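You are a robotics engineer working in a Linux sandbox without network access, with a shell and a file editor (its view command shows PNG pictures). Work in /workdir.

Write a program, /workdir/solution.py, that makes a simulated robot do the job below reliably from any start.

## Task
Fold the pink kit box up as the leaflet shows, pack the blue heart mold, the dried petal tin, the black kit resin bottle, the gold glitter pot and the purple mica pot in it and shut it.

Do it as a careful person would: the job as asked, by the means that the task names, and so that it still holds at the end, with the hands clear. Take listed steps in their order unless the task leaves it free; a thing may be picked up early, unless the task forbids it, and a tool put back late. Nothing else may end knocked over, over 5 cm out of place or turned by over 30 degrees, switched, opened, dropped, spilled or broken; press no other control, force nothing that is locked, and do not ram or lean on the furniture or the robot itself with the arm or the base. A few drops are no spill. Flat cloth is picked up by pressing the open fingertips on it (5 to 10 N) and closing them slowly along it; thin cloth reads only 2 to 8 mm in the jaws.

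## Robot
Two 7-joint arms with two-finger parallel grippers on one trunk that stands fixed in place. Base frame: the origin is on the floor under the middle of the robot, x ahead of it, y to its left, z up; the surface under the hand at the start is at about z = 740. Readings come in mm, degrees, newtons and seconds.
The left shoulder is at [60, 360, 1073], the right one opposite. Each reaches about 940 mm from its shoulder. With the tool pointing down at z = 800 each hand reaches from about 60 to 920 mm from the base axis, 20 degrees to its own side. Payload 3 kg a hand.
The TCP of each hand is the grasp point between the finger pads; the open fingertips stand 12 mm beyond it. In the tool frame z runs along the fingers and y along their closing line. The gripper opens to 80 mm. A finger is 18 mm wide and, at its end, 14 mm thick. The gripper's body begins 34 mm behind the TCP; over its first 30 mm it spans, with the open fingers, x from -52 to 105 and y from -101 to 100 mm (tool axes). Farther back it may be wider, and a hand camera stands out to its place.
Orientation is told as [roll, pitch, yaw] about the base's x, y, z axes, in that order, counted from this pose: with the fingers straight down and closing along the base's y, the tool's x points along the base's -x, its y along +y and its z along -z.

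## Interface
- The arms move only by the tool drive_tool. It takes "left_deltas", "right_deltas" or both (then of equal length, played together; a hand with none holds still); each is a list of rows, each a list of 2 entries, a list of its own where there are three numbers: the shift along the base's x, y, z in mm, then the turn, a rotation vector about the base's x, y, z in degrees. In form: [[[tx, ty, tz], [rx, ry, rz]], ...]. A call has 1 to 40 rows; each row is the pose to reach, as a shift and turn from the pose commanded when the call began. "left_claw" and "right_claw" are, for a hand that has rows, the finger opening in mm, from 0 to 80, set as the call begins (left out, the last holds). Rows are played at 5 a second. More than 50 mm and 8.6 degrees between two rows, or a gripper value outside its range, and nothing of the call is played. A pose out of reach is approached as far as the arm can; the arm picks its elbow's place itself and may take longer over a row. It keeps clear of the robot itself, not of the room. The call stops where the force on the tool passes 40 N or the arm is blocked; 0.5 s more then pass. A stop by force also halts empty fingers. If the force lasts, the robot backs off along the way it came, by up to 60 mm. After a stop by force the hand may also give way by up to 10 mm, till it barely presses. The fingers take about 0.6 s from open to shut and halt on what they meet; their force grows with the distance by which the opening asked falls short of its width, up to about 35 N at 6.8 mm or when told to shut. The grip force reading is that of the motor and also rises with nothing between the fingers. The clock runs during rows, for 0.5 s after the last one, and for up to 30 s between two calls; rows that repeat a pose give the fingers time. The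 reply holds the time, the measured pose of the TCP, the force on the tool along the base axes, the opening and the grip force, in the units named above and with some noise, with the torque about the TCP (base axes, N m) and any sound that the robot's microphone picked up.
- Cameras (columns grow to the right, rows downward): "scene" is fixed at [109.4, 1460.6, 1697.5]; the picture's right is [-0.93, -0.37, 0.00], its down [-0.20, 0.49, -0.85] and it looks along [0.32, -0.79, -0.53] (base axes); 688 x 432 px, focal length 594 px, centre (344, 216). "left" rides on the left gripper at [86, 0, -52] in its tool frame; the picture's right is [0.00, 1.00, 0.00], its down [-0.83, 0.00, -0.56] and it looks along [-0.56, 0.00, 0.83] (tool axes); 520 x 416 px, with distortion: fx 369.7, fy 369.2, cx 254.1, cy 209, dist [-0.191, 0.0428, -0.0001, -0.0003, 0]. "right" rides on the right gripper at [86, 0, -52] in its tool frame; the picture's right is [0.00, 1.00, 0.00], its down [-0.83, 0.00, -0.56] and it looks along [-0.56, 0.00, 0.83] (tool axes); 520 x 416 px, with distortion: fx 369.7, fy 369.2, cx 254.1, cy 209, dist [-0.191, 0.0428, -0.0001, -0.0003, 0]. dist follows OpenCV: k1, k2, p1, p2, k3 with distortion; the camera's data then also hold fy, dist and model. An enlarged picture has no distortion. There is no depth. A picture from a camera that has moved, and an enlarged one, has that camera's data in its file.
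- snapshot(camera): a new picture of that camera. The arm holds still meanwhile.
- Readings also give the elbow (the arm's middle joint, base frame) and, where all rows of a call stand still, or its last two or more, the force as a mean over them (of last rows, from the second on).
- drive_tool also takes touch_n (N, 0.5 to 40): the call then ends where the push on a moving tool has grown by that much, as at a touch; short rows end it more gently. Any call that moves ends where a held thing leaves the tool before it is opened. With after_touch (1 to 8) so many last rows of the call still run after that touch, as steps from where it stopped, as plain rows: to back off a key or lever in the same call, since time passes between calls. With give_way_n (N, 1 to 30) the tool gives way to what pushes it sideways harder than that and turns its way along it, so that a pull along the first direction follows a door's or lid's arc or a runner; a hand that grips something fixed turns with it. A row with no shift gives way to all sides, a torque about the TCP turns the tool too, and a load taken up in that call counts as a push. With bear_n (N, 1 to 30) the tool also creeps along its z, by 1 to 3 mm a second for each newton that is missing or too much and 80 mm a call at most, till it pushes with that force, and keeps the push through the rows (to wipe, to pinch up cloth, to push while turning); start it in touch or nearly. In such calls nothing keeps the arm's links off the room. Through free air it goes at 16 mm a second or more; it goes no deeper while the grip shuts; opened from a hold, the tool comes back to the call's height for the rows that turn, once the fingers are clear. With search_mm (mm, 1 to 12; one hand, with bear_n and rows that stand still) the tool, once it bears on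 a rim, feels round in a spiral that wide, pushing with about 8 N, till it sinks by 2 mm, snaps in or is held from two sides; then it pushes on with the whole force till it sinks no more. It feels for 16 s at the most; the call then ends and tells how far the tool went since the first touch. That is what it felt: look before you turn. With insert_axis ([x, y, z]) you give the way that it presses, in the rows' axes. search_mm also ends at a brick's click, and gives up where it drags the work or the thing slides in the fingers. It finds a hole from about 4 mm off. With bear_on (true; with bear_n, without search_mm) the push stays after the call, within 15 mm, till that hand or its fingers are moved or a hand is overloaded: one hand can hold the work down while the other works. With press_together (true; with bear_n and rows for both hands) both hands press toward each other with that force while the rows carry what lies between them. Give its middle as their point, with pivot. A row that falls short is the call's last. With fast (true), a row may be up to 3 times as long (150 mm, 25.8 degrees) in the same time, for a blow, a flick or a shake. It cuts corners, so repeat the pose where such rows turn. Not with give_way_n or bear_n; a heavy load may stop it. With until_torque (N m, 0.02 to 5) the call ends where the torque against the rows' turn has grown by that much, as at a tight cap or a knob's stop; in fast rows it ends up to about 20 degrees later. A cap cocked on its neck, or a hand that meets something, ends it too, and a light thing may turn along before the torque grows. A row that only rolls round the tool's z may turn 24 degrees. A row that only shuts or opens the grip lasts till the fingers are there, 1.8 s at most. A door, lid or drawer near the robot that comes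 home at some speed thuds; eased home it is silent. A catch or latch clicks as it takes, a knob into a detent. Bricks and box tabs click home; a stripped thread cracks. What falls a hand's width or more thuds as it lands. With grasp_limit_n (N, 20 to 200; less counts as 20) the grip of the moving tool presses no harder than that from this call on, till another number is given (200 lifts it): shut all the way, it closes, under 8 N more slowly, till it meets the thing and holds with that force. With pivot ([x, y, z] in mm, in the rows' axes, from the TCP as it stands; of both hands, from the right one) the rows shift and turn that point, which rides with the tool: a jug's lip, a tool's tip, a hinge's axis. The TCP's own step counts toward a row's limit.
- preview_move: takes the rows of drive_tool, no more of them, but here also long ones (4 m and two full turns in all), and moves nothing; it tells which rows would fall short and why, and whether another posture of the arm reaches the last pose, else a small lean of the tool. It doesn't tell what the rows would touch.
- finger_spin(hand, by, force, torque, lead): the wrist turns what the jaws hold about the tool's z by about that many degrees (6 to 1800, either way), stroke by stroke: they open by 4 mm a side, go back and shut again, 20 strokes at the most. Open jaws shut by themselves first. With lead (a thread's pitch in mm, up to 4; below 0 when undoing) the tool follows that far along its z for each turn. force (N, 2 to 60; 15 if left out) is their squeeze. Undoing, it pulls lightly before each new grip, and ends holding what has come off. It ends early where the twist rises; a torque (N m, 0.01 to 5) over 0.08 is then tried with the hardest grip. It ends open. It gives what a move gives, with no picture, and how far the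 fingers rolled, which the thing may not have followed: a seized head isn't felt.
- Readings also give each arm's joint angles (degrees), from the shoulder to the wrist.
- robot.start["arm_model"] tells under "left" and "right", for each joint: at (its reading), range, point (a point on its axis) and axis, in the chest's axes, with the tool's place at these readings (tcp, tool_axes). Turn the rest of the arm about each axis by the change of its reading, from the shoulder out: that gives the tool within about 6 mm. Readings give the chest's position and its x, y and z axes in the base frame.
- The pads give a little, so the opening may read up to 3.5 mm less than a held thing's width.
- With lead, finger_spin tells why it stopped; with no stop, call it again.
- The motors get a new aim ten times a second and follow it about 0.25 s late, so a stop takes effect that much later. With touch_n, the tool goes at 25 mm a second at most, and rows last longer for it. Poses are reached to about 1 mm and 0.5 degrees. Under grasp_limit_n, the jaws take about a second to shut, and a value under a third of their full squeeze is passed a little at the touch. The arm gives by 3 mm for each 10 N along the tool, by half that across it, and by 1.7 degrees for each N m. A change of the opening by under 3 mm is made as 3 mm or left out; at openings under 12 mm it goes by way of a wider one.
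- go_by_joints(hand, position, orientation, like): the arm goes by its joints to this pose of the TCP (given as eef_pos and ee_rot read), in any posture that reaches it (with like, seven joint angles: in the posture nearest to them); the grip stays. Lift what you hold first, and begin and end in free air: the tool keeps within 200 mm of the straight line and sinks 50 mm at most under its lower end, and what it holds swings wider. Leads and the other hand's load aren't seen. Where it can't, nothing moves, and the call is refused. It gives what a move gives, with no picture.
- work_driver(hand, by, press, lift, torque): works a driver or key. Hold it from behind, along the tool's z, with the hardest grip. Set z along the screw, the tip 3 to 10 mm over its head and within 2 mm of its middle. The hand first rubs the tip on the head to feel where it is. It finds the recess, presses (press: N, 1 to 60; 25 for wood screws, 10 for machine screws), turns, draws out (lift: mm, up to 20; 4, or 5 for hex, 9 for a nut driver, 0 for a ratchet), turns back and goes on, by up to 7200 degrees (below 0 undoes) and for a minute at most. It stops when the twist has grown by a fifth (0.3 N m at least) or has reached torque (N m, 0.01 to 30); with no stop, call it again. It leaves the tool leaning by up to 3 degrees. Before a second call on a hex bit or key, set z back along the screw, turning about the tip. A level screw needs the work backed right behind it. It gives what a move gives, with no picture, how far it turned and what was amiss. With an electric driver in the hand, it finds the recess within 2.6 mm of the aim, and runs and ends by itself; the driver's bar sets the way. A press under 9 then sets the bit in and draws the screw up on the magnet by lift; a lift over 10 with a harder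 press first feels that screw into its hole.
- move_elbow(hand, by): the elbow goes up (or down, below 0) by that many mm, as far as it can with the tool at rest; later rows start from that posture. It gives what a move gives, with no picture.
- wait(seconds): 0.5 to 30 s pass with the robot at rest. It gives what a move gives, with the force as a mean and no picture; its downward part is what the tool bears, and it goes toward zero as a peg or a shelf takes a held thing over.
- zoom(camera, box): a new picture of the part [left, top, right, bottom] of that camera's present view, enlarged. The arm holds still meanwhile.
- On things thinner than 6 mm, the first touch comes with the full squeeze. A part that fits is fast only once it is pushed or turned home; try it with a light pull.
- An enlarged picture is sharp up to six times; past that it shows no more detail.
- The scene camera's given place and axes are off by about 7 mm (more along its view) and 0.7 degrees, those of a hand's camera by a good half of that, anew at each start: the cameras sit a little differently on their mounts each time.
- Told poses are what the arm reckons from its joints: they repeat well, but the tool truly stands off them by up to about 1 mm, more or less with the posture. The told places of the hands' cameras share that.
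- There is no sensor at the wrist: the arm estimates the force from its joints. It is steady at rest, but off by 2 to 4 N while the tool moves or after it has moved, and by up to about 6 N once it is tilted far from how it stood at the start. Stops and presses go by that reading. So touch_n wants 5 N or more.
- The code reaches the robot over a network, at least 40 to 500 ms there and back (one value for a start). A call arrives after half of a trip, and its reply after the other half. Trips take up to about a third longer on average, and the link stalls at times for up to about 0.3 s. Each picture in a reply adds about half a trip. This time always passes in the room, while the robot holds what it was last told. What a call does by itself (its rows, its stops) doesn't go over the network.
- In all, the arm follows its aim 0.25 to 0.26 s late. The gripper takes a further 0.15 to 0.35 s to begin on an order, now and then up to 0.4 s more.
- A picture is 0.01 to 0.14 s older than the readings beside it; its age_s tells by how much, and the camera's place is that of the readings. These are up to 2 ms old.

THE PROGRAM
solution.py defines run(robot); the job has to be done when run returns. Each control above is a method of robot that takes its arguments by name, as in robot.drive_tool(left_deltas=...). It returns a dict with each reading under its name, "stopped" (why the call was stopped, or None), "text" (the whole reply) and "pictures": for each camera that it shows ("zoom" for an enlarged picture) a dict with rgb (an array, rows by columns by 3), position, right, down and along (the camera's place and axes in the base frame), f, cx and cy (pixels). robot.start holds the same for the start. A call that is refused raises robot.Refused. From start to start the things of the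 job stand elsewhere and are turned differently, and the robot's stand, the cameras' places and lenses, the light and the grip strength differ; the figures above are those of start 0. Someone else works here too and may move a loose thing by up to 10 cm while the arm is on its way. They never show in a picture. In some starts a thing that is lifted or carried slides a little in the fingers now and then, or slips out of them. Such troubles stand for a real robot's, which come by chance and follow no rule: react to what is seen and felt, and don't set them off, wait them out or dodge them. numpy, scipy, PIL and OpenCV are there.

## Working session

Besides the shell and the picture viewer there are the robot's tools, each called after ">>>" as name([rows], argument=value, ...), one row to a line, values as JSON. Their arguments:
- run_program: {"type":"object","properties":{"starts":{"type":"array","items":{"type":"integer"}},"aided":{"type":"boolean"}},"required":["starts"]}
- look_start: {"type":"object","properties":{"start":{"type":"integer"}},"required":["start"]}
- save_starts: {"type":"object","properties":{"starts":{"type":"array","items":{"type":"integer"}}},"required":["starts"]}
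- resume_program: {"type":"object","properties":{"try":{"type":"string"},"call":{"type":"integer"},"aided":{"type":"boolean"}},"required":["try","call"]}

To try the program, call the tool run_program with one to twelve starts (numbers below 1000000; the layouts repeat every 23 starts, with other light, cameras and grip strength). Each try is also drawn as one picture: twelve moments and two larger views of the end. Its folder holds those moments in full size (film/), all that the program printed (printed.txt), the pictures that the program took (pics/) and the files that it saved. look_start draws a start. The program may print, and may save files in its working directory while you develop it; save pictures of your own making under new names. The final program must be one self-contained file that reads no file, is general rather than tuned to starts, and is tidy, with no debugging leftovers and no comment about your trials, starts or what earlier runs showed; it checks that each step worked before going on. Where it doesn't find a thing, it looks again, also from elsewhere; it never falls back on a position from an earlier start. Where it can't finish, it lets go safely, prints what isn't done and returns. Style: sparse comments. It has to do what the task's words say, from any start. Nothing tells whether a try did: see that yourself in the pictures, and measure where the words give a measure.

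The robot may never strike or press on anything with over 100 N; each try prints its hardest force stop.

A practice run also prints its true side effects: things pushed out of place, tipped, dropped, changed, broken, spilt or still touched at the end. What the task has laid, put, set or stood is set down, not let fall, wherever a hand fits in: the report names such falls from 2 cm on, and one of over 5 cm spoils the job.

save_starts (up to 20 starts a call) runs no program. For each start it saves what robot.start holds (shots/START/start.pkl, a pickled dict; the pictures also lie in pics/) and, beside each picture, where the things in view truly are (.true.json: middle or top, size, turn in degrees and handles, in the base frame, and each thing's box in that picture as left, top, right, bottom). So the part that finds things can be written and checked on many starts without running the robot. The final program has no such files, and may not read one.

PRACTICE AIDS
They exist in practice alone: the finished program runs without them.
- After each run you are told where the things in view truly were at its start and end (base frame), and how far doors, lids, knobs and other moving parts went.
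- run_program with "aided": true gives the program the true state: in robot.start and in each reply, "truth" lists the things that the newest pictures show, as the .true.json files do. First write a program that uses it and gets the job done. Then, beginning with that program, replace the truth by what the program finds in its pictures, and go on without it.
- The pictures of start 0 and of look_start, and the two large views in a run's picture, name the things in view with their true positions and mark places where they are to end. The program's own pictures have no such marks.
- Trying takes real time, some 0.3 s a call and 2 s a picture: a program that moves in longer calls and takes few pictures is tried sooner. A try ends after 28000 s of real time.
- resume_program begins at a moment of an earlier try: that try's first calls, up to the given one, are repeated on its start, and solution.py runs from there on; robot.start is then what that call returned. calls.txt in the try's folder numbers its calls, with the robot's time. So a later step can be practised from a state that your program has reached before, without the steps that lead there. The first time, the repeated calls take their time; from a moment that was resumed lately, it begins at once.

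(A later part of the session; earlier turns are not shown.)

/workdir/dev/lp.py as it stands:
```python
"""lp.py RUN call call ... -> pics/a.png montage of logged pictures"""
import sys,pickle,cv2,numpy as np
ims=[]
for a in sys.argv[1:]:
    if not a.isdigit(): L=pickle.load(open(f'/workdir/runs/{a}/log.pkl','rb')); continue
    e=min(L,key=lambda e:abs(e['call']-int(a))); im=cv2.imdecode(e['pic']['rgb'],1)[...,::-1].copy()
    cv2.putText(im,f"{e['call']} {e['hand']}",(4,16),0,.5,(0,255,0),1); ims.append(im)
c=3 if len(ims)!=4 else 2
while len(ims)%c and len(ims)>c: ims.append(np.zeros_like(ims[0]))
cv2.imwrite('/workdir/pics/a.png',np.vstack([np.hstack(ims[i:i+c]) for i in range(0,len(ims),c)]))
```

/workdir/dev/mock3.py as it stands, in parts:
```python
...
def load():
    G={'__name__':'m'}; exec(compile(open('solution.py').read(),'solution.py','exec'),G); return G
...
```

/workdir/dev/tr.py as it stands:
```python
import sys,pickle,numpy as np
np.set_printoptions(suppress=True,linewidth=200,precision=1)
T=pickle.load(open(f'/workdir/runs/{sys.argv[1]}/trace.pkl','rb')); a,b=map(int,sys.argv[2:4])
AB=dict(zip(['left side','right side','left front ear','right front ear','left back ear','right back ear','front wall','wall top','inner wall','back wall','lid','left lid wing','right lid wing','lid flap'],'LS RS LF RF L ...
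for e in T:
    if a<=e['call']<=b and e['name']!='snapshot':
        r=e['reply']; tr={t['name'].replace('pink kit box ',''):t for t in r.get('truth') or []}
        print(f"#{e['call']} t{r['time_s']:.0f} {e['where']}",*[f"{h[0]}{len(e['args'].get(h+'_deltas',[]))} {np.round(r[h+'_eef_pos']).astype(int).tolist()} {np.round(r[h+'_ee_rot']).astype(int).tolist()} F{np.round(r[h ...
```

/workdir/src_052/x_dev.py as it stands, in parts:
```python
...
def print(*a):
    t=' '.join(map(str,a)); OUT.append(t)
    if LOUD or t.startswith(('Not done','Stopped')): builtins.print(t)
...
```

```bash
cd /workdir; for s in 32 46 72; do echo == $s; cut -c1-190 runs/065_start$s/out.txt | grep -v "  look\|^Stopped"; done
```

```text
== 32
#9 t11 blank [[0.4, -2.4, 6.8, 0.0, 0.0, 0.1], [0.9, 1.1, -8.6, 0.4, 0.0, 0.3]] box 671,195,30.6 err 0.2,1.6,-0.3 q0.83 j3 2 12 cpu1
#23 t53 wall LS=87 LF=-35 LB=-34 box 675,198,32.6 err 0.2,1.6,-0.3 q0.92 j3 1 13 cpu6
#32 t78 box box 595,215,-8.1 err 0.3,1.6,-0.4 q0.89 j3 2 10 cpu4
#46 t121 box RS=88 RF=-37 RB=-37 box 592,217,-5.9 err 0.6,1.5,0.1 q0.94 j3 5 10 cpu5
#56 t147 box RB=92 box 588,219,-4.2 err 0.1,1.6,-0.3 q0.94 j3 10 11 cpu2
#66 t170 box LB=90 box 591,218,-5.0 err 0.5,1.9,-0.2 q0.93 j3 1 11 cpu2
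#76 t195 box RF=81 box 589,220,-5.8 err 0.6,1.8,-0.8 q0.93 j3 -0 12 cpu2
#86 t220 box LF=82 box 590,220,-5.5 err 0.5,1.6,-0.5 q0.93 j3 0 15 cpu2
#98 t252 box WT=68 IW=8 box 591,221,-5.2 err 0.3,0.5,-0.2 q0.90 j3 3 17 cpu3
   #119 !! grip:172<latch:893 heard: click, click
#124 t308 box RF=86 FW=88 WT=61(true 82) IW=126(true 97) box 594,225,-5.3 err 1.1,1.5,-0.3 q0.91 j3 3 8 cpu8
#132 t332 box LF=90 WT=83 IW=96 box 597,84,-9.1 err 0.4,2.1,-0.1 q0.95 j3 4 8 cpu3
#146 t372 box RW=97 box 602,84,-7.6 err 0.5,2.2,0.4 q0.96 j3 8 9 cpu2
#160 t410 box LW=95 box 603,85,-8.7 err 0.7,1.8,0.3 q0.94 j3 8 10 cpu1
#172 t443 box FL=55 box 606,86,-8.5 err 0.7,1.5,-0.5 q0.93 j3 9 10 cpu1
#182 t471 wall WT=83(true 88) BW=29 FL=50 box 607,88,-8.6 err 1.4,2.2,-0.6 q0.91 j3 -2 1 cpu5
#185 search heart:[798, -145, 748]e3.2/-2 petal:[684, -204, 748]e1.8/1 resin:[756, -74, 748]e1.6/2 glitter:[678, -114, 748]e1.4 mica:[604, -157, 748]e2.1 cpu1
#198 t510 into heart:in[33, -27]e4.1/-1 WT=83(true 88) box 605,87,-8.9 err -0.3,1.7,-0.9 q0.85 j3 -9 -0 cpu1
#205 t521 into heart:in[33, -27]e3.7/-1 WT=83(true 88) box 605,87,-8.9 err -0.4,1.3,-0.9 q0.84 j3 -9 -1 cpu1
#209 search heart:in[33, -27]e3.7/-1 petal:[718, -146, 748]e1.6/0 resin:[757, -74, 748]e0.0/-1 glitter:[678, -115, 748]e1.0 mica:[606, -158, 748]e1.8 cpu2
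#218 t543 into heart:in[33, -27]e4.0/-1 WT=83(true 88) box 605,87,-9.0 err -0.7,1.5,-1.0 q0.83 j3 -9 -2 cpu1
#220 search heart:in[33, -27]e4.0/-1 petal:[718, -146, 748]e2.1/0 resin:[758, -74, 748]e0.7/0 glitter:[678, -113, 748]e1.4 mica:[606, -158, 748]e1.8 cpu1
#229 t561 into heart:in[33, -27]e4.0/-1 WT=83(true 88) box 605,87,-9.0 err -0.5,1.5,-1.0 q0.84 j3 -9 -2 cpu1
   #230 !! withdraw:194<search:718 right hand out of reach, approached as far as the arm can: row 5 (row 5: the arm is stretched; short by 23.0 mm and 1.0 degrees)
#231 search heart:in[33, -27]e4.0/-1 petal:[717, -144, 748]e4.1/-1 resin:[755, -71, 748]e3.6/3 glitter:[676, -110, 748]e3.5 mica:[604, -155, 748]e4.0 cpu1
#240 t579 into heart:in[33, -27]e3.8/-1 WT=83(true 88) box 606,87,-8.9 err -0.0,1.5,-0.9 q0.84 j3 -9 6 cpu1
#242 search heart:in[33, -27]e3.8/-1 petal:[716, -146, 748]e2.5/0 resin:[754, -73, 748]e3.2/4 glitter:[676, -112, 748]e1.8 mica:[603, -158, 748]e1.8 cpu1
#251 t597 into heart:in[33, -27]e3.9/-1 WT=83(true 88) box 605,87,-8.9 err -0.3,1.5,-0.9 q0.85 j3 -9 5 cpu1
#264 t623 into heart:in[33, -27]e4.0/-1 resin:in[-33, 5]e2.4/0 WT=83(true 88) box 605,87,-8.9 err -0.4,1.6,-0.9 q0.85 j3 -9 4 cpu1
#277 t652 into heart:in[33, -27]e4.0/-1 resin:in[-33, 5]e2.4/0 glitter:in[-36, 51]e1.5 WT=83(true 88) box 605,87,-8.9 err -0.3,1.6,-0.9 q0.80 j3 -9 6 cpu1
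#290 t680 into heart:in[34, -27]e4.0/-1 resin:in[-33, 5]e2.4/0 glitter:in[-36, -40]e89.4 mica:in[-36, 51]e93.4 WT=83(true 88) box 605,87,-9.0 err -0.8,1.6,-1.0 q0.78 j3 -9 9 cpu1
#303 t708 into heart:in[33, -27]e3.7/-1 petal:in[32, 39]e0.6/-1 resin:in[-34, 5]e2.3/0 glitter:in[-37, -39]e89.1 mica:in[-36, 52]e93.7 WT=83(true 88) box 605,87,-8.9 err -0.1,1.4,-0.9 q0.77 
#306 t712 pot WT=83(true 88) box 607,88,-8.6 err 1.2,2.0,-0.6 q0.88 j3 -1 11 cpu1
#324 gap -1.0 {'BW': 87.6, 'LID': 92.6, 'FL': 87.1}
== 46
#9 t12 blank [[0.4, -3.3, 2.1, -0.1, 0.3, -0.2], [-2.9, -0.3, -2.3, 0.1, 0.7, -0.3]] box 615,174,0.3 err 0.5,1.3,0.3 q0.86 j3 2 15 cpu1
   #15 !! crease:770<raise_side:788 stopped in row 12 (right hand): the force on the tool passed its limit at 40 N (the readings are from after the stop); the commanded pose is now the measu
#19 t32 wall box 622,174,-1.0 err 0.8,1.1,0.0 q0.93 j3 2 14 cpu5
   #25 !! crease:770<raise_side:788 stopped in row 15 (left hand): the force on the tool passed its limit at 43 N (the readings are from after the stop); the commanded pose is now the measur
#29 t56 wall box 623,175,-1.0 err 0.9,1.0,0.0 q0.93 j3 3 13 cpu6
   #35 !! crease:770<raise_side:788 stopped in row 14 (left hand): the force on the tool passed its limit at 42 N (the readings are from after the stop); the commanded pose is now the measur
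#39 t82 wall box 623,175,-1.0 err 0.9,1.1,0.0 q0.92 j3 2 13 cpu4
   #45 !! crease:770<raise_side:788 stopped in row 14 (left hand): the force on the tool passed its limit at 42 N (the readings are from after the stop); the commanded pose is now the measur
#49 t106 wall box 624,176,-0.9 err 0.9,1.3,0.1 q0.92 j3 4 13 cpu6
#63 t150 wall LS=89 LF=-25(true -38) LB=-37 box 630,176,-2.9 err 0.9,1.2,0.1 q0.92 j3 -0 13 cpu5
#72 t169 box LF=-25(true -38) box 595,215,-7.9 err 0.4,1.5,0.2 q0.90 j3 4 14 cpu1
#86 t209 box RS=88 LF=-25(true -38) RF=-37 RB=-37 box 592,217,-5.5 err 0.5,1.2,0.5 q0.94 j3 9 14 cpu5
#96 t236 box LF=-25(true -38) RB=90 box 590,217,-4.9 err 1.0,1.5,0.1 q0.94 j3 14 14 cpu2
#106 t260 box LF=-25(true -38) LB=92 box 592,217,-5.1 err 0.5,1.4,0.1 q0.93 j3 4 14 cpu2
#116 t286 box RS=84 LF=-25(true -38) RF=82 box 590,218,-5.4 err 1.0,1.2,0.6 q0.93 j3 2 14 cpu2
#126 t313 box LS=85 LF=84 box 592,219,-5.2 err 0.8,1.5,-0.2 q0.94 j3 3 16 cpu3
#138 t346 box WT=75(true 69) IW=0(true 6) box 593,221,-5.0 err 0.6,0.9,-0.0 q0.91 j3 5 18 cpu3
   #157 !! latch:887<roll_front:876 heard: click, click
#164 t410 box LS=89 RS=89 LF=-22(true 90) FW=88 WT=60(true 80) IW=128(true 99) box 596,224,-4.9 err 0.8,1.2,0.1 q0.92 j3 5 8 cpu7
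#172 t433 box LF=90 RF=90 WT=83 IW=96 box 599,85,-8.7 err 1.8,1.6,0.3 q0.94 j3 6 9 cpu2
#186 t474 box RW=97 box 603,86,-7.3 err 1.8,2.1,0.7 q0.96 j3 10 9 cpu1
#200 t514 box LW=97 box 605,86,-8.1 err 2.2,1.4,-0.1 q0.93 j3 10 10 cpu1
#212 t549 box FL=54 box 608,86,-8.2 err 1.5,0.8,-0.2 q0.93 j3 10 10 cpu2
#222 t578 wall BW=28 box 607,90,-8.1 err 1.7,2.0,-0.1 q0.92 j3 1 1 cpu5
#225 search heart:[748, -190, 748]e2.5/0 petal:[620, -195, 748]e2.5/0 resin:[739, -107, 748]e1.4/-1 glitter:[568, -118, 748]e82.8 mica:[652, -110, 748]e86.1 cpu1
#238 t618 into heart:in[33, -27]e2.7/1 box 606,90,-8.3 err 0.9,1.8,-0.3 q0.82 j3 -7 1 cpu1
#251 t648 into heart:in[32, -27]e2.9/1 petal:in[31, 40]e0.9/-1 box 607,90,-8.3 err 1.3,1.5,-0.3 q0.81 j3 -7 2 cpu1
#264 t674 into heart:in[33, -27]e2.5/1 petal:in[32, 40]e1.0/0 resin:in[-33, 4]e1.0/-1 box 606,90,-8.3 err 0.8,1.7,-0.3 q0.80 j3 -7 0 cpu1
#277 t702 into heart:in[33, -27]e2.5/1 petal:in[32, 40]e1.0/0 resin:in[-33, 4]e1.0/-1 glitter:in[-36, 50]e1.6 box 606,90,-8.4 err 0.8,1.6,-0.4 q0.81 j3 -6 2 cpu1
#290 t731 into heart:in[32, -27]e2.9/1 petal:in[32, 40]e0.9/0 resin:in[-33, 4]e0.9/-1 glitter:in[-36, 50]e1.5 mica:in[-36, -40]e2.0 box 606,90,-8.3 err 1.1,1.4,-0.3 q0.80 j3 -6 5 cpu1
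#293 t735 pot box 607,90,-8.1 err 1.6,1.8,-0.1 q0.91 j3 1 8 cpu0
   #295 !! reach:181<shut:1058 stopped in row 13 (right hand): the force on the tool passed its limit at 40 N (the readings are from after the stop); the commanded pose is now the measured o
#300 gap 90 {'BW': 26.3, 'LID': -1.1, 'FL': 49.3}
#303 t754 lid LID=-4 box 606,92,-8.4 err 1.5,1.4,-0.4 q0.92 j3 1 26 cpu5
#322 gap -1.0 {'BW': 87.7, 'FL': 87.0}
== 72
#9 t11 blank [[-2.8, -0.8, 0.0, 0.1, 0.1, -0.0], [0.2, -0.0, -7.2, -0.1, 0.2, -0.2]] box 604,143,5.5 err -0.6,0.3,0.3 q0.87 j3 3 12 cpu1
#23 t52 wall LS=89 LF=-38 LB=-39 box 609,144,7.1 err -0.5,0.4,0.0 q0.93 j3 3 16 cpu6
#32 t74 box box 594,215,-7.8 err -0.6,-0.0,0.2 q0.92 j3 1 9 cpu5
#46 t116 box RS=88 RF=-36 RB=-35 box 591,217,-5.0 err -0.3,0.4,-0.0 q0.95 j3 4 8 cpu5
#56 t143 box RB=88 box 589,218,-5.1 err -0.7,0.2,-0.1 q0.95 j3 8 9 cpu2
#66 t166 box LB=91 box 591,217,-5.2 err -0.6,0.2,0.2 q0.94 j3 -0 9 cpu2
#76 t191 box RF=82 box 590,218,-5.8 err -0.4,0.1,0.2 q0.93 j3 -2 11 cpu2
#86 t216 box LF=82 box 592,220,-5.5 err -0.4,0.4,0.5 q0.92 j3 -2 13 cpu2
#98 t248 box WT=69 box 592,222,-5.2 err -0.9,0.9,-0.2 q0.92 j3 -2 16 cpu3
   #110 !! roll_front:872<fold_tray:1136 stopped in row 3 (right hand): the force on the tool passed its limit at 46 N (the readings are from after the stop); the commanded pose is now the m
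#115 t287 box FW=39 WT=37(true 23) IW=49(true 61) box 599,235,-4.0 err -0.1,-0.0,-0.0 q0.93 j3 -3 12 cpu7
   #139 !! grip:172<latch:891 heard: click, click
#144 t350 box FW=87 WT=60(true 91) IW=129(true 88) box 602,239,-3.6 err 0.3,0.4,0.4 q0.91 j3 -3 6 cpu7
#152 t373 box LF=90 RF=90 WT=83(true 90) IW=96(true 89) box 599,84,-8.2 err 0.9,1.5,0.8 q0.95 j3 -2 6 cpu3
#166 t412 box WT=83(true 90) IW=96(true 89) RW=97 box 604,84,-6.4 err 0.9,1.1,0.6 q0.96 j3 4 8 cpu1
#180 t450 box WT=83(true 90) IW=96(true 90) LW=96 box 606,84,-6.9 err 1.2,-0.0,0.1 q0.93 j3 4 9 cpu1
#192 t484 box WT=83(true 90) IW=96(true 90) FL=53 box 610,83,-6.5 err 0.7,-0.6,0.5 q0.93 j3 6 9 cpu1
#202 t512 wall BW=27 FL=49 box 609,84,-6.4 err 0.2,0.7,0.6 q0.93 j3 -5 0 cpu5
#205 search heart:[798, -179, 748]e1.1/1 petal:[670, -201, 748]e0.5/1 resin:[778, -97, 748]e1.0/1 glitter:[692, -112, 748]e0.5 mica:[608, -132, 748]e0.7 cpu1
#218 t551 into heart:in[34, -28]e1.5/0 box 608,84,-6.6 err 0.0,0.2,0.2 q0.83 j3 -12 -0 cpu1
#225 t562 into heart:in[34, -28]e1.3/0 box 608,84,-6.6 err -0.0,0.0,0.2 q0.82 j3 -12 1 cpu1
#227 search heart:in[34, -28]e1.3/0 petal:[724, -200, 748]e1.0/1 resin:[780, -100, 748]e2.5/-1 glitter:[690, -112, 748]e0.7 mica:[608, -132, 748]e0.5 cpu1
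#240 t595 into heart:in[33, -27]e2.1/1 petal:in[32, 38]e0.5/1 box 608,84,-6.6 err -0.1,0.2,0.1 q0.82 j3 -12 0 cpu1
#253 t621 into heart:in[33, -27]e2.0/1 petal:in[32, 38]e0.5/1 resin:in[-33, 1]e0.4/2 box 608,84,-6.6 err -0.1,0.1,0.2 q0.81 j3 -12 -2 cpu1
#266 t650 into heart:in[34, -27]e2.0/-2 petal:in[32, 38]e0.2/1 resin:in[-33, 1]e0.5/1 glitter:in[-35, 48]e1.0 box 608,84,-6.6 err -0.2,0.2,0.1 q0.81 j3 -11 -1 cpu1
#279 t678 into heart:in[34, -28]e1.4/-1 petal:in[32, 38]e0.4/1 resin:in[-33, 1]e0.5/2 glitter:in[-36, -40]e88.7 mica:in[-35, 48]e89.0 box 608,84,-6.6 err -0.2,0.1,0.1 q0.82 j3 -11 3 cpu1
#282 t682 pot box 609,84,-6.4 err 0.0,0.9,0.6 q0.92 j3 -3 5 cpu0
#300 gap -0.5 {'BW': 87.6, 'FL': 87.3}
```

```bash
cd /workdir; for s in 35 24 50 53 58 61 65; do echo == $s; grep "into" runs/065_start$s/out.txt | tail -1 | cut -c1-160; grep "!!\|gap" runs/065_start$s/out.txt | cut -c1-150; done
```

```text
== 35
#250 t578 into heart:in[32, -27]e2.4/-1 petal:in[31, 40]e1.8/0 resin:in[-32, 4]e1.4/-1 glitter:in[-37, -37]e86.6 mica:in[-36, 49]e87.6 box 608,86,-8.4 err -2.2,
   #119 !! grip:172<latch:893 heard: click, click
#271 gap -1.0 {'BW': 87.7, 'FL': 87.0}
== 24
#251 t584 into heart:in[33, -26]e2.9/1 petal:in[32, 39]e0.5/-1 resin:in[-32, 6]e0.5/-1 glitter:in[-35, -41]e90.2 mica:in[-35, 49]e91.3 WT=83(true 89) IW=96(true
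   #120 !! grip:172<latch:893 heard: click, click
   #150 !! land:212<crease:754 stopped in row 7 (left hand): the force on the tool passed its limit at 40 N (the readings are from after the stop); th
#272 gap -0.5 {'BW': 87.7, 'FL': 87.0}
== 50
#250 t603 into heart:in[31, -25]e1.5/-1 petal:in[31, 39]e1.0/-1 resin:in[-32, 4]e1.0/1 glitter:in[-37, -39]e87.9 mica:in[-35, 49]e87.6 box 609,85,-8.2 err 0.6,-
   #117 !! latch:887<roll_front:876 heard: click, click
#271 gap -1.0 {'BW': 87.7, 'FL': 86.9}
== 53
#248 t634 into heart:in[34, -27]e2.6/-2 petal:in[31, 38]e0.8/-1 resin:in[-33, 3]e0.4/-1 glitter:in[-36, -40]e89.5 mica:in[-34, 49]e89.6 box 609,85,-8.0 err -0.4
   #12 !! land:212<crease:754 stopped in row 7 (right hand): the force on the tool passed its limit at 40 N (the readings are from after the stop); th
   #117 !! grip:172<latch:893 heard: click, click
#269 gap -0.5 {'BW': 87.6, 'FL': 87.2}
== 58
#256 t647 into heart:in[34, -27]e2.2/-1 petal:in[32, 39]e0.9/1 resin:in[-33, 3]e0.9/-1 glitter:in[-36, -40]e89.2 mica:in[-35, 49]e90.7 box 603,86,-8.5 err -0.4,
   #67 !! reach:181<fold_ear:808 right hand out of reach, approached as far as the arm can: row 15 (row 15: the arm is stretched; short by 25.0 mm and
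   #125 !! grip:172<latch:893 heard: click, click
#277 gap -1.0 {'BW': 87.7, 'FL': 86.8}
== 61
#248 t611 into heart:in[32, -26]e3.1/-1 petal:in[31, 41]e0.9/0 resin:in[-33, 5]e1.6/0 glitter:in[-37, -38]e87.1 mica:in[-36, 50]e89.6 WT=83(true 89) IW=96(true 
   #117 !! grip:172<latch:893 heard: click, click
#270 gap -0.5 {'BW': 87.7, 'LID': 92.7, 'FL': 87.1}
== 65
#248 t608 into heart:in[33, -28]e2.6/-2 petal:in[32, 39]e0.8/-1 resin:in[-34, 4]e1.5/1 glitter:in[-37, -40]e90.2 mica:in[-35, 51]e93.4 WT=83(true 88) IW=96(true
   #117 !! grip:172<latch:893 heard: click, click
#269 gap -0.5 {'BW': 87.6, 'FL': 87.1}
```

```bash
cd /workdir; python3 dev/tr.py 065_start46 10 62 LS | cut -c1-220; python3 dev/tr.py 065_start46 294 296; python3 dev/tr.py 065_start46 304 306; echo; python3 dev/tr.py 065_start58 63 80 | cut -c1-200
```

```text
#10 t17 reach:181<raise_side:786 l12 [449, 234, 765] [0, -15, -90] F[0, 0, 1] w0 r12 [628, 111, 763] [15, 0, 0] F[0, 0, 1] w0 LS=-0 
#11 t18 land:210<crease:754 l3 [451, 234, 759] [0, -15, -90] F[1, 0, 1] w0 LS=-0 
#12 t21 land:212<crease:754 l9 [451, 234, 750] [0, -15, -90] F[1, 1, 1] w0 LS=-0 
#13 t22 pin:222<crease:755 r7 [628, 111, 759] [15, 0, 0] F[-1, 2, 3] w0 LS=0 stopped in row 3 (right hand): the force
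#14 t24 bear:218<pin:223 r6 [629, 112, 757] [15, 0, 0] F[-9, -5, 24] w0 LS=0 
#15 t27 crease:770<raise_side:788 l16 [464, 235, 756] [-1, -15, -89] F[0, 0, -2] w0 LS=0 stopped in row 12 (right hand): the forc
#16 t29 lift:187<withdraw:192 l4 [463, 235, 864] [-1, -15, -89] F[0, -1, -2] w0 r4 [631, 112, 862] [15, -1, 0] F[0, 0, 0] w0 LS=0 
#17 t32 withdraw:194<track:648 l9 [638, 362, 953] [0, 0, -85] F[0, 1, -1] w80 r9 [535, 33, 954] [0, 0, 30] F[1, 0, 1] w80 
#20 t41 reach:181<raise_side:786 l11 [458, 239, 766] [0, -15, -91] F[0, 0, 0] w0 r11 [633, 111, 764] [15, 0, -1] F[0, 1, 2] w0 LS=0 
#21 t42 land:210<crease:754 l3 [458, 238, 759] [0, -15, -91] F[0, 1, 1] w0 LS=0 
#22 t45 land:212<crease:754 l9 [459, 238, 750] [0, -15, -91] F[0, 1, 0] w0 LS=0 
#23 t46 pin:222<crease:755 r7 [633, 112, 759] [15, 0, -1] F[-1, 1, 1] w0 LS=0 stopped in row 5 (right hand): the force
#24 t48 bear:218<pin:223 r6 [634, 112, 757] [15, 0, -1] F[-9, -5, 26] w0 LS=0 
#25 t52 crease:770<raise_side:788 l16 [458, 238, 753] [-4, -16, -90] F[-12, 4, 3] w7 LS=0 stopped in row 15 (left hand): the force
#26 t54 lift:187<withdraw:192 l4 [463, 238, 865] [-3, -16, -90] F[0, 1, 0] w0 r4 [634, 111, 862] [15, 0, -1] F[-1, 0, 1] w0 LS=0 
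#27 t56 withdraw:194<track:648 l9 [644, 362, 953] [0, 0, -85] F[1, 1, -1] w80 r9 [542, 33, 954] [0, 0, 30] F[0, 1, 1] w80 
#30 t66 reach:181<raise_side:786 l12 [459, 238, 766] [0, -15, -91] F[0, 1, 0] w0 r12 [634, 112, 763] [15, 0, -1] F[0, 1, 1] w0 LS=0 
#31 t68 land:210<crease:754 l3 [460, 239, 759] [0, -15, -91] F[0, 1, 1] w0 LS=0 
#32 t70 land:212<crease:754 l9 [459, 239, 750] [0, -15, -91] F[-1, 1, 1] w0 LS=0 
#33 t72 pin:222<crease:755 r7 [634, 112, 760] [15, 0, -1] F[0, 0, 3] w0 LS=0 stopped in row 5 (right hand): the force
#34 t74 bear:218<pin:223 r6 [634, 112, 757] [15, 0, -1] F[-7, -4, 25] w0 LS=0 
#35 t78 crease:770<raise_side:788 l16 [461, 239, 754] [-3, -15, -90] F[-1, 2, 1] w0 LS=0 stopped in row 14 (left hand): the force
#36 t79 lift:187<withdraw:192 l4 [463, 238, 863] [-3, -15, -90] F[0, 1, 0] w0 r4 [634, 112, 862] [15, 0, -1] F[0, 0, 0] w0 LS=0 
#37 t82 withdraw:194<track:648 l9 [645, 362, 953] [0, 0, -85] F[1, 0, -2] w80 r9 [543, 34, 954] [0, 0, 30] F[0, 2, 0] w80 
#40 t91 reach:181<raise_side:786 l12 [459, 238, 766] [0, -15, -91] F[-1, 1, 1] w0 r12 [633, 112, 763] [15, 0, -1] F[0, -1, 0] w0 LS=0 
#41 t92 land:210<crease:754 l3 [460, 239, 759] [0, -15, -91] F[0, 1, 1] w0 LS=0 
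#42 t95 land:212<crease:754 l9 [460, 239, 750] [0, -15, -91] F[0, 1, 1] w0 LS=0 
#43 t96 pin:222<crease:755 r7 [634, 112, 759] [15, 0, -1] F[0, 0, 2] w0 LS=0 stopped in row 4 (right hand): the force
#44 t98 bear:218<pin:223 r6 [634, 113, 757] [15, 0, -1] F[-8, -4, 24] w0 LS=0 
#45 t102 crease:770<raise_side:788 l16 [462, 239, 752] [-3, -16, -90] F[-7, 2, 11] w0 LS=0 stopped in row 14 (left hand): the force
#46 t103 lift:187<withdraw:192 l4 [462, 239, 864] [-3, -15, -90] F[0, 1, 0] w0 r4 [635, 113, 862] [15, 0, -1] F[-1, 0, 0] w0 LS=0 
#47 t106 withdraw:194<track:648 l9 [645, 362, 954] [0, 0, -85] F[-1, 0, -1] w80 r9 [543, 33, 954] [0, 0, 30] F[0, 1, 0] w80 
#50 t116 reach:181<raise_side:786 l12 [460, 240, 765] [0, -15, -91] F[0, 2, 0] w0 r12 [635, 112, 764] [15, 0, -1] F[0, 1, 0] w0 LS=0 
#51 t118 land:210<crease:754 l3 [462, 239, 759] [0, -15, -91] F[0, 2, 0] w0 LS=0 
#52 t120 land:212<crease:754 l9 [462, 239, 754] [0, -15, -91] F[0, 2, 0] w0 LS=0 stopped in row 7 (left hand): the force 
#53 t121 pin:222<crease:755 r7 [635, 112, 760] [15, 0, -1] F[0, 0, 2] w0 LS=0 stopped in row 4 (right hand): the force
#54 t123 bear:218<pin:223 r6 [636, 113, 757] [15, 0, -1] F[-9, -5, 24] w0 LS=0 
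#55 t127 crease:770<raise_side:788 l16 [484, 241, 780] [0, -15, -90] F[-10, 8, -1] w0 LS=29 
#56 t136 crease:775<raise_side:788 l40 [529, 238, 801] [0, -15, -91] F[-3, 0, 0] w0 LS=91 
#57 t141 crease:775<raise_side:788 l22 [571, 237, 770] [1, -15, -91] F[0, -1, 16] w0 LS=158 
#58 t143 bear:218<crease:777 l6 [571, 236, 769] [1, -15, -91] F[0, 1, 14] w0 LS=160 
#59 t146 crease:778<raise_side:788 l10 [507, 240, 814] [-1, -15, -91] F[0, 1, 1] w0 LS=88 
#60 t147 lift:187<withdraw:192 l4 [508, 239, 858] [-1, -15, -91] F[0, 1, -1] w0 r4 [635, 112, 849] [15, 0, -1] F[0, 1, 1] w0 LS=88 
#61 t150 withdraw:194<track:648 l9 [646, 364, 952] [0, 0, -85] F[1, 0, 0] w80 r9 [544, 34, 954] [0, 0, 30] F[0, 0, 0] w80 LS=88 
#294 t740 shut:1056<shut_up:1164 l14 [658, 445, 970] [-50, 0, -8] F[1, 2, 0] w80 
#295 t744 reach:181<shut:1058 l14 [657, 445, 804] [-50, 0, -8] F[0, 2, 1] w68 r14 [593, -13, 800] [0, -30, 82] F[0, 1, 0] w5 stopped in row 13 (right hand): the forc
#296 t746 let_go:1085<shut_up:1164 l4 [657, 445, 806] [-50, 0, -8] F[0, 1, 2] w80 
#304 t763 shut:1056<shut_up:1164 l14 [659, 446, 970] [-50, 0, -8] F[0, 1, 3] w80 
#305 t768 reach:181<shut:1058 l14 [659, 446, 793] [-50, 0, -8] F[1, 2, 3] w68 r14 [592, -12, 786] [0, -30, 82] F[0, 1, 2] w0 
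#306 t772 shut:1061<shut_up:1164 l18 [639, 316, 882] [-50, 0, -8] F[0, 2, 1] w68 

#63 t162 lift:187<withdraw:192 l4 [513, 321, 865] [0, -15, -93] F[1, 2, 1] w56 r4 [582, 114, 856] [15, 0, -3] F[0, 0, -1] w0 
#64 t165 withdraw:194<track:648 l9 [609, 407, 954] [0, 0, -85] F[1, 0, 1] w80 r9 [507, 78, 953] [0, 0, 30] F[0, -1, 0] w80 
#67 t173 reach:181<fold_ear:808 l17 [593, 324, 764] [-15, 0, -2] F[2, 1, 1] w0 r17 [759, 87, 790] [0, -15, 88] F[-1, 1, 0] w56 
#68 t175 pin:222<fold_ear:810 l7 [593, 324, 759] [-15, 0, -2] F[2, 1, 2] w0 stopped in row 4 (left hand): the force 
#69 t177 bear:218<pin:223 l6 [593, 324, 757] [-15, 0, -2] F[-2, 0, 16] w0 
#70 t182 fold_ear:813<fold_tray:1130 r24 [667, 156, 774] [0, -15, 88] F[-1, 0, -1] w56 
#71 t184 fold_ear:817<fold_tray:1130 r4 [670, 156, 773] [0, -15, 88] F[-2, 2, 2] w19 
#72 t186 fold_ear:818<fold_tray:1130 r9 [662, 117, 822] [0, -15, 88] F[0, 2, 1] w56 
#73 t188 lift:187<withdraw:192 l4 [593, 324, 858] [-15, 0, -2] F[0, 2, -2] w0 r4 [662, 117, 865] [0, -15, 88] F[-1, 1, 0] w56 
#74 t192 withdraw:194<track:648 l15 [610, 407, 954] [0, 0, -85] F[0, 0, 0] w80 r15 [508, 78, 954] [0, 0, 30] F[0, -2, 2] w80 
#77 t200 reach:181<fold_ear:808 l17 [593, 323, 763] [-15, 0, -3] F[1, 2, 1] w0 r17 [405, 103, 765] [0, -15, 88] F[0, 1, 2] w56 
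#78 t202 pin:222<fold_ear:810 l7 [593, 324, 758] [-15, 0, -3] F[1, 2, 1] w0 stopped in row 5 (left hand): the force 
#79 t204 bear:218<pin:223 l6 [593, 324, 757] [-15, 0, -3] F[-4, 2, 15] w0 
#80 t209 fold_ear:813<fold_tray:1130 r23 [504, 163, 773] [0, -15, 87] F[0, 0, 2] w56 
```

```bash
cd /workdir; python3 dev/tr.py 065_start32 209 218;python3 dev/tr.py 065_start72 104 112 FW WT IW; python3 dev/lp.py 065_start32 200 209 211 213
```

```text
#210 t533 pick:988<pack:1016 r9 [718, -146, 875] [0, 0, 36] F[1, 0, 1] w48 
#212 t536 pick:988<pack:1016 r5 [718, -146, 819] [0, 0, 35] F[2, -1, -1] w48 
#214 t537 pick:992<pack:1016 r3 [718, -147, 790] [0, 0, 36] F[0, -2, 0] w48 
#215 t539 pick:993<pack:1016 r6 [718, -146, 783] [0, 0, 36] F[0, 0, 1] w48 stopped in row 5 (right hand): the force
#216 t540 lift:187<withdraw:192 r3 [717, -147, 865] [0, 0, 36] F[2, -2, 0] w48 
#217 t543 withdraw:194<look_into_box:700 r11 [570, 93, 940] [0, 12, -9] F[1, -1, 0] w80 
#104 t268 roll_front:866<fold_tray:1136 r9 [600, 96, 788] [38, 0, -5] F[-1, 1, 0] w80 IW=1 WT=67 FW=16 
#105 t273 roll_front:869<fold_tray:1136 r22 [605, 154, 820] [38, 0, -5] F[-2, -3, -3] w80 IW=1 WT=66 FW=86 
#106 t275 roll_front:872<fold_tray:1136 r5 [605, 135, 806] [37, 0, -5] F[-2, -11, 1] w60 IW=2 WT=80 FW=66 
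#107 t276 roll_front:872<fold_tray:1136 r4 [606, 133, 802] [33, 0, -5] F[-7, -16, 13] w58 IW=3 WT=89 FW=60 
#108 t278 roll_front:872<fold_tray:1136 r5 [607, 138, 795] [27, -1, -5] F[-5, -9, 18] w57 IW=8 WT=96 FW=60 
#109 t280 roll_front:872<fold_tray:1136 r5 [607, 140, 792] [21, 0, -5] F[-5, -8, 23] w57 IW=16 WT=95 FW=61 
#110 t281 roll_front:872<fold_tray:1136 r5 [608, 140, 790] [16, 0, -5] F[-2, -3, 2] w49 IW=104 WT=15 FW=65 stopped in row 3 (right hand): the force
#111 t283 let_go:1085<fold_tray:1136 r4 [608, 141, 790] [16, 0, -5] F[-1, 0, -1] w72 IW=62 FW=53 WT=22 
#112 t284 lift:187<withdraw:192 l4 [581, 284, 864] [-13, -5, -35] F[0, 0, 1] w0 r4 [608, 142, 865] [16, 0, -5] F[-1, 1, -1] w71 IW=61 WT=23 FW=42 
```

View /workdir/pics/a.png

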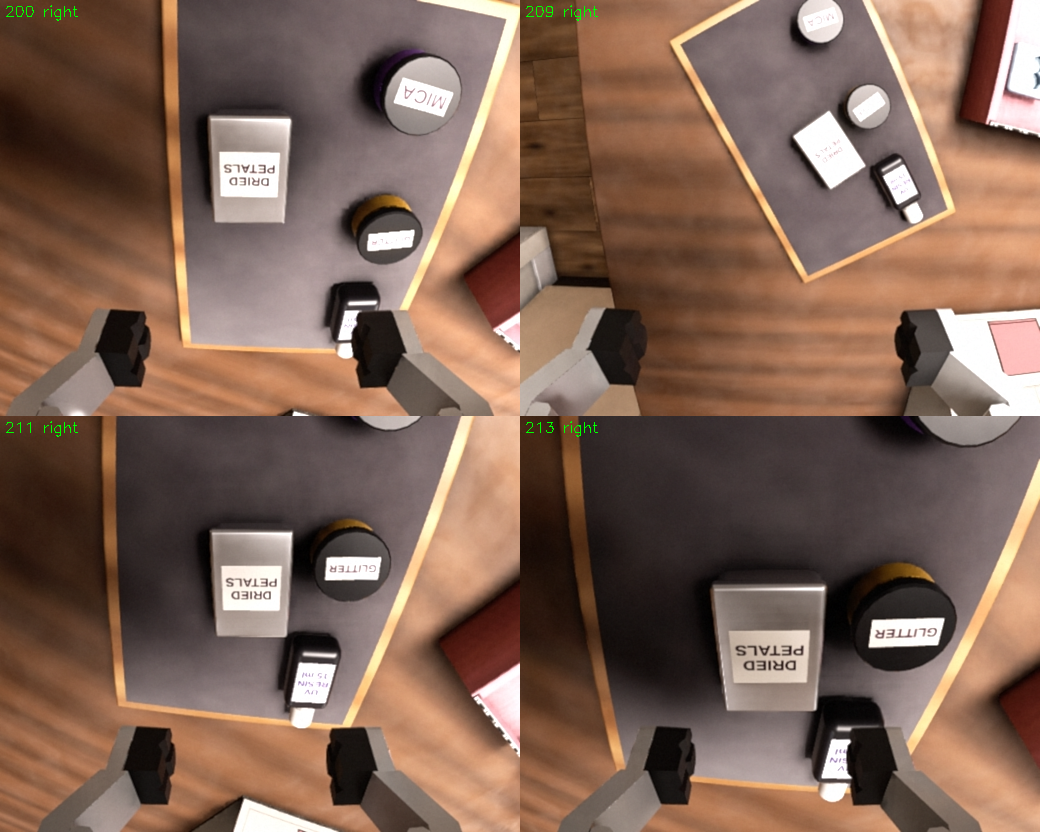

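```bash
cd /workdir; python3 - <<'EOF'
import pickle,glob,numpy as np
for d in sorted(glob.glob('runs/06[45]_start*')):
    T=pickle.load(open(d+'/trace.pkl','rb')); out=[]
    for a,b in zip(T,T[1:]):
        if a['where'].startswith('land:210') and b['where'].startswith('land:212'):
            h='left' if 'left_deltas' in b['args'] else 'right'
            out.append(f"{h[0]}{b['reply'][h+'_eef_pos'][0]:.0f}:{b['reply'][h+'_eef_pos'][2]-(a['reply'][h+'_eef_pos'][2]-4):.1f}{'' if b['reply']['stopped'] else '!'}")
    print(d[5:],*out)
EOF
```

```text
064_start16 r452:-4.9! r466:-0.9 l765:-1.9 r591:0.8 l786:-1.6 l783:-1.4 l482:0.0 l647:-3.3!
064_start17 l469:-0.7 l765:-0.6 r592:-0.5 l788:-0.5 l487:0.4 l657:-2.9
064_start18 r502:0.2 l764:0.2 r588:-0.2 l788:-0.4 l487:-0.8 l656:-2.6
064_start24 l538:-0.7 l766:-1.2 r596:0.5 l787:0.0 l486:0.1 l655:-2.7
064_start26 r450:-4.9! l766:-1.8 r598:0.4 l788:-0.4 l487:0.1 l655:-2.9
064_start32 r560:0.5 l766:-0.6 r590:0.6 l790:0.6 l488:-0.4 l660:-2.4
064_start35 l476:-0.2 l764:-0.3 r590:-0.3 l791:-0.8 l491:-0.4 l662:-3.2
064_start42 r529:-0.2 l768:-0.6 r596:0.1 l789:0.4 l488:0.3 l659:-2.1
065_start24 l539:-0.2 l767:-1.1 r597:0.1 l786:-0.6 l482:-0.5 l656:-2.9
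065_start32 r561:0.9 l766:0.2 r588:1.2 l788:-0.5 l487:-0.3 l658:-2.4
065_start35 l475:-1.0 l765:-0.2 r587:0.6 l790:-0.1 l488:-0.3 l658:-3.1
065_start46 l451:-5.4! l459:-5.3! l459:-4.3! l460:-5.2! l462:-1.0 l765:-0.4 r592:1.3 l788:0.5 l486:0.4 l655:-2.7
065_start50 l523:-0.3 l765:-0.1 r586:-0.6 l789:0.1 l487:0.8 l658:-2.9
065_start53 r482:0.1 l765:-1.1 r587:0.8 l787:-0.7 l485:-0.4 l655:-3.8
065_start58 l476:-0.3 l766:-0.2 r602:1.2 l786:0.2 l485:-0.2 l655:-3.0
065_start61 r550:-0.5 l765:-0.7 r581:0.3 l789:0.4 l488:-0.7 l660:-3.4
065_start65 r528:-0.1 l765:-0.1 r589:0.4 l790:0.2 l489:0.1 l658:-2.4
065_start72 r448:-5.0! l765:-0.8 r591:0.5 l786:-0.5 l483:0.2 l648:-2.5
```

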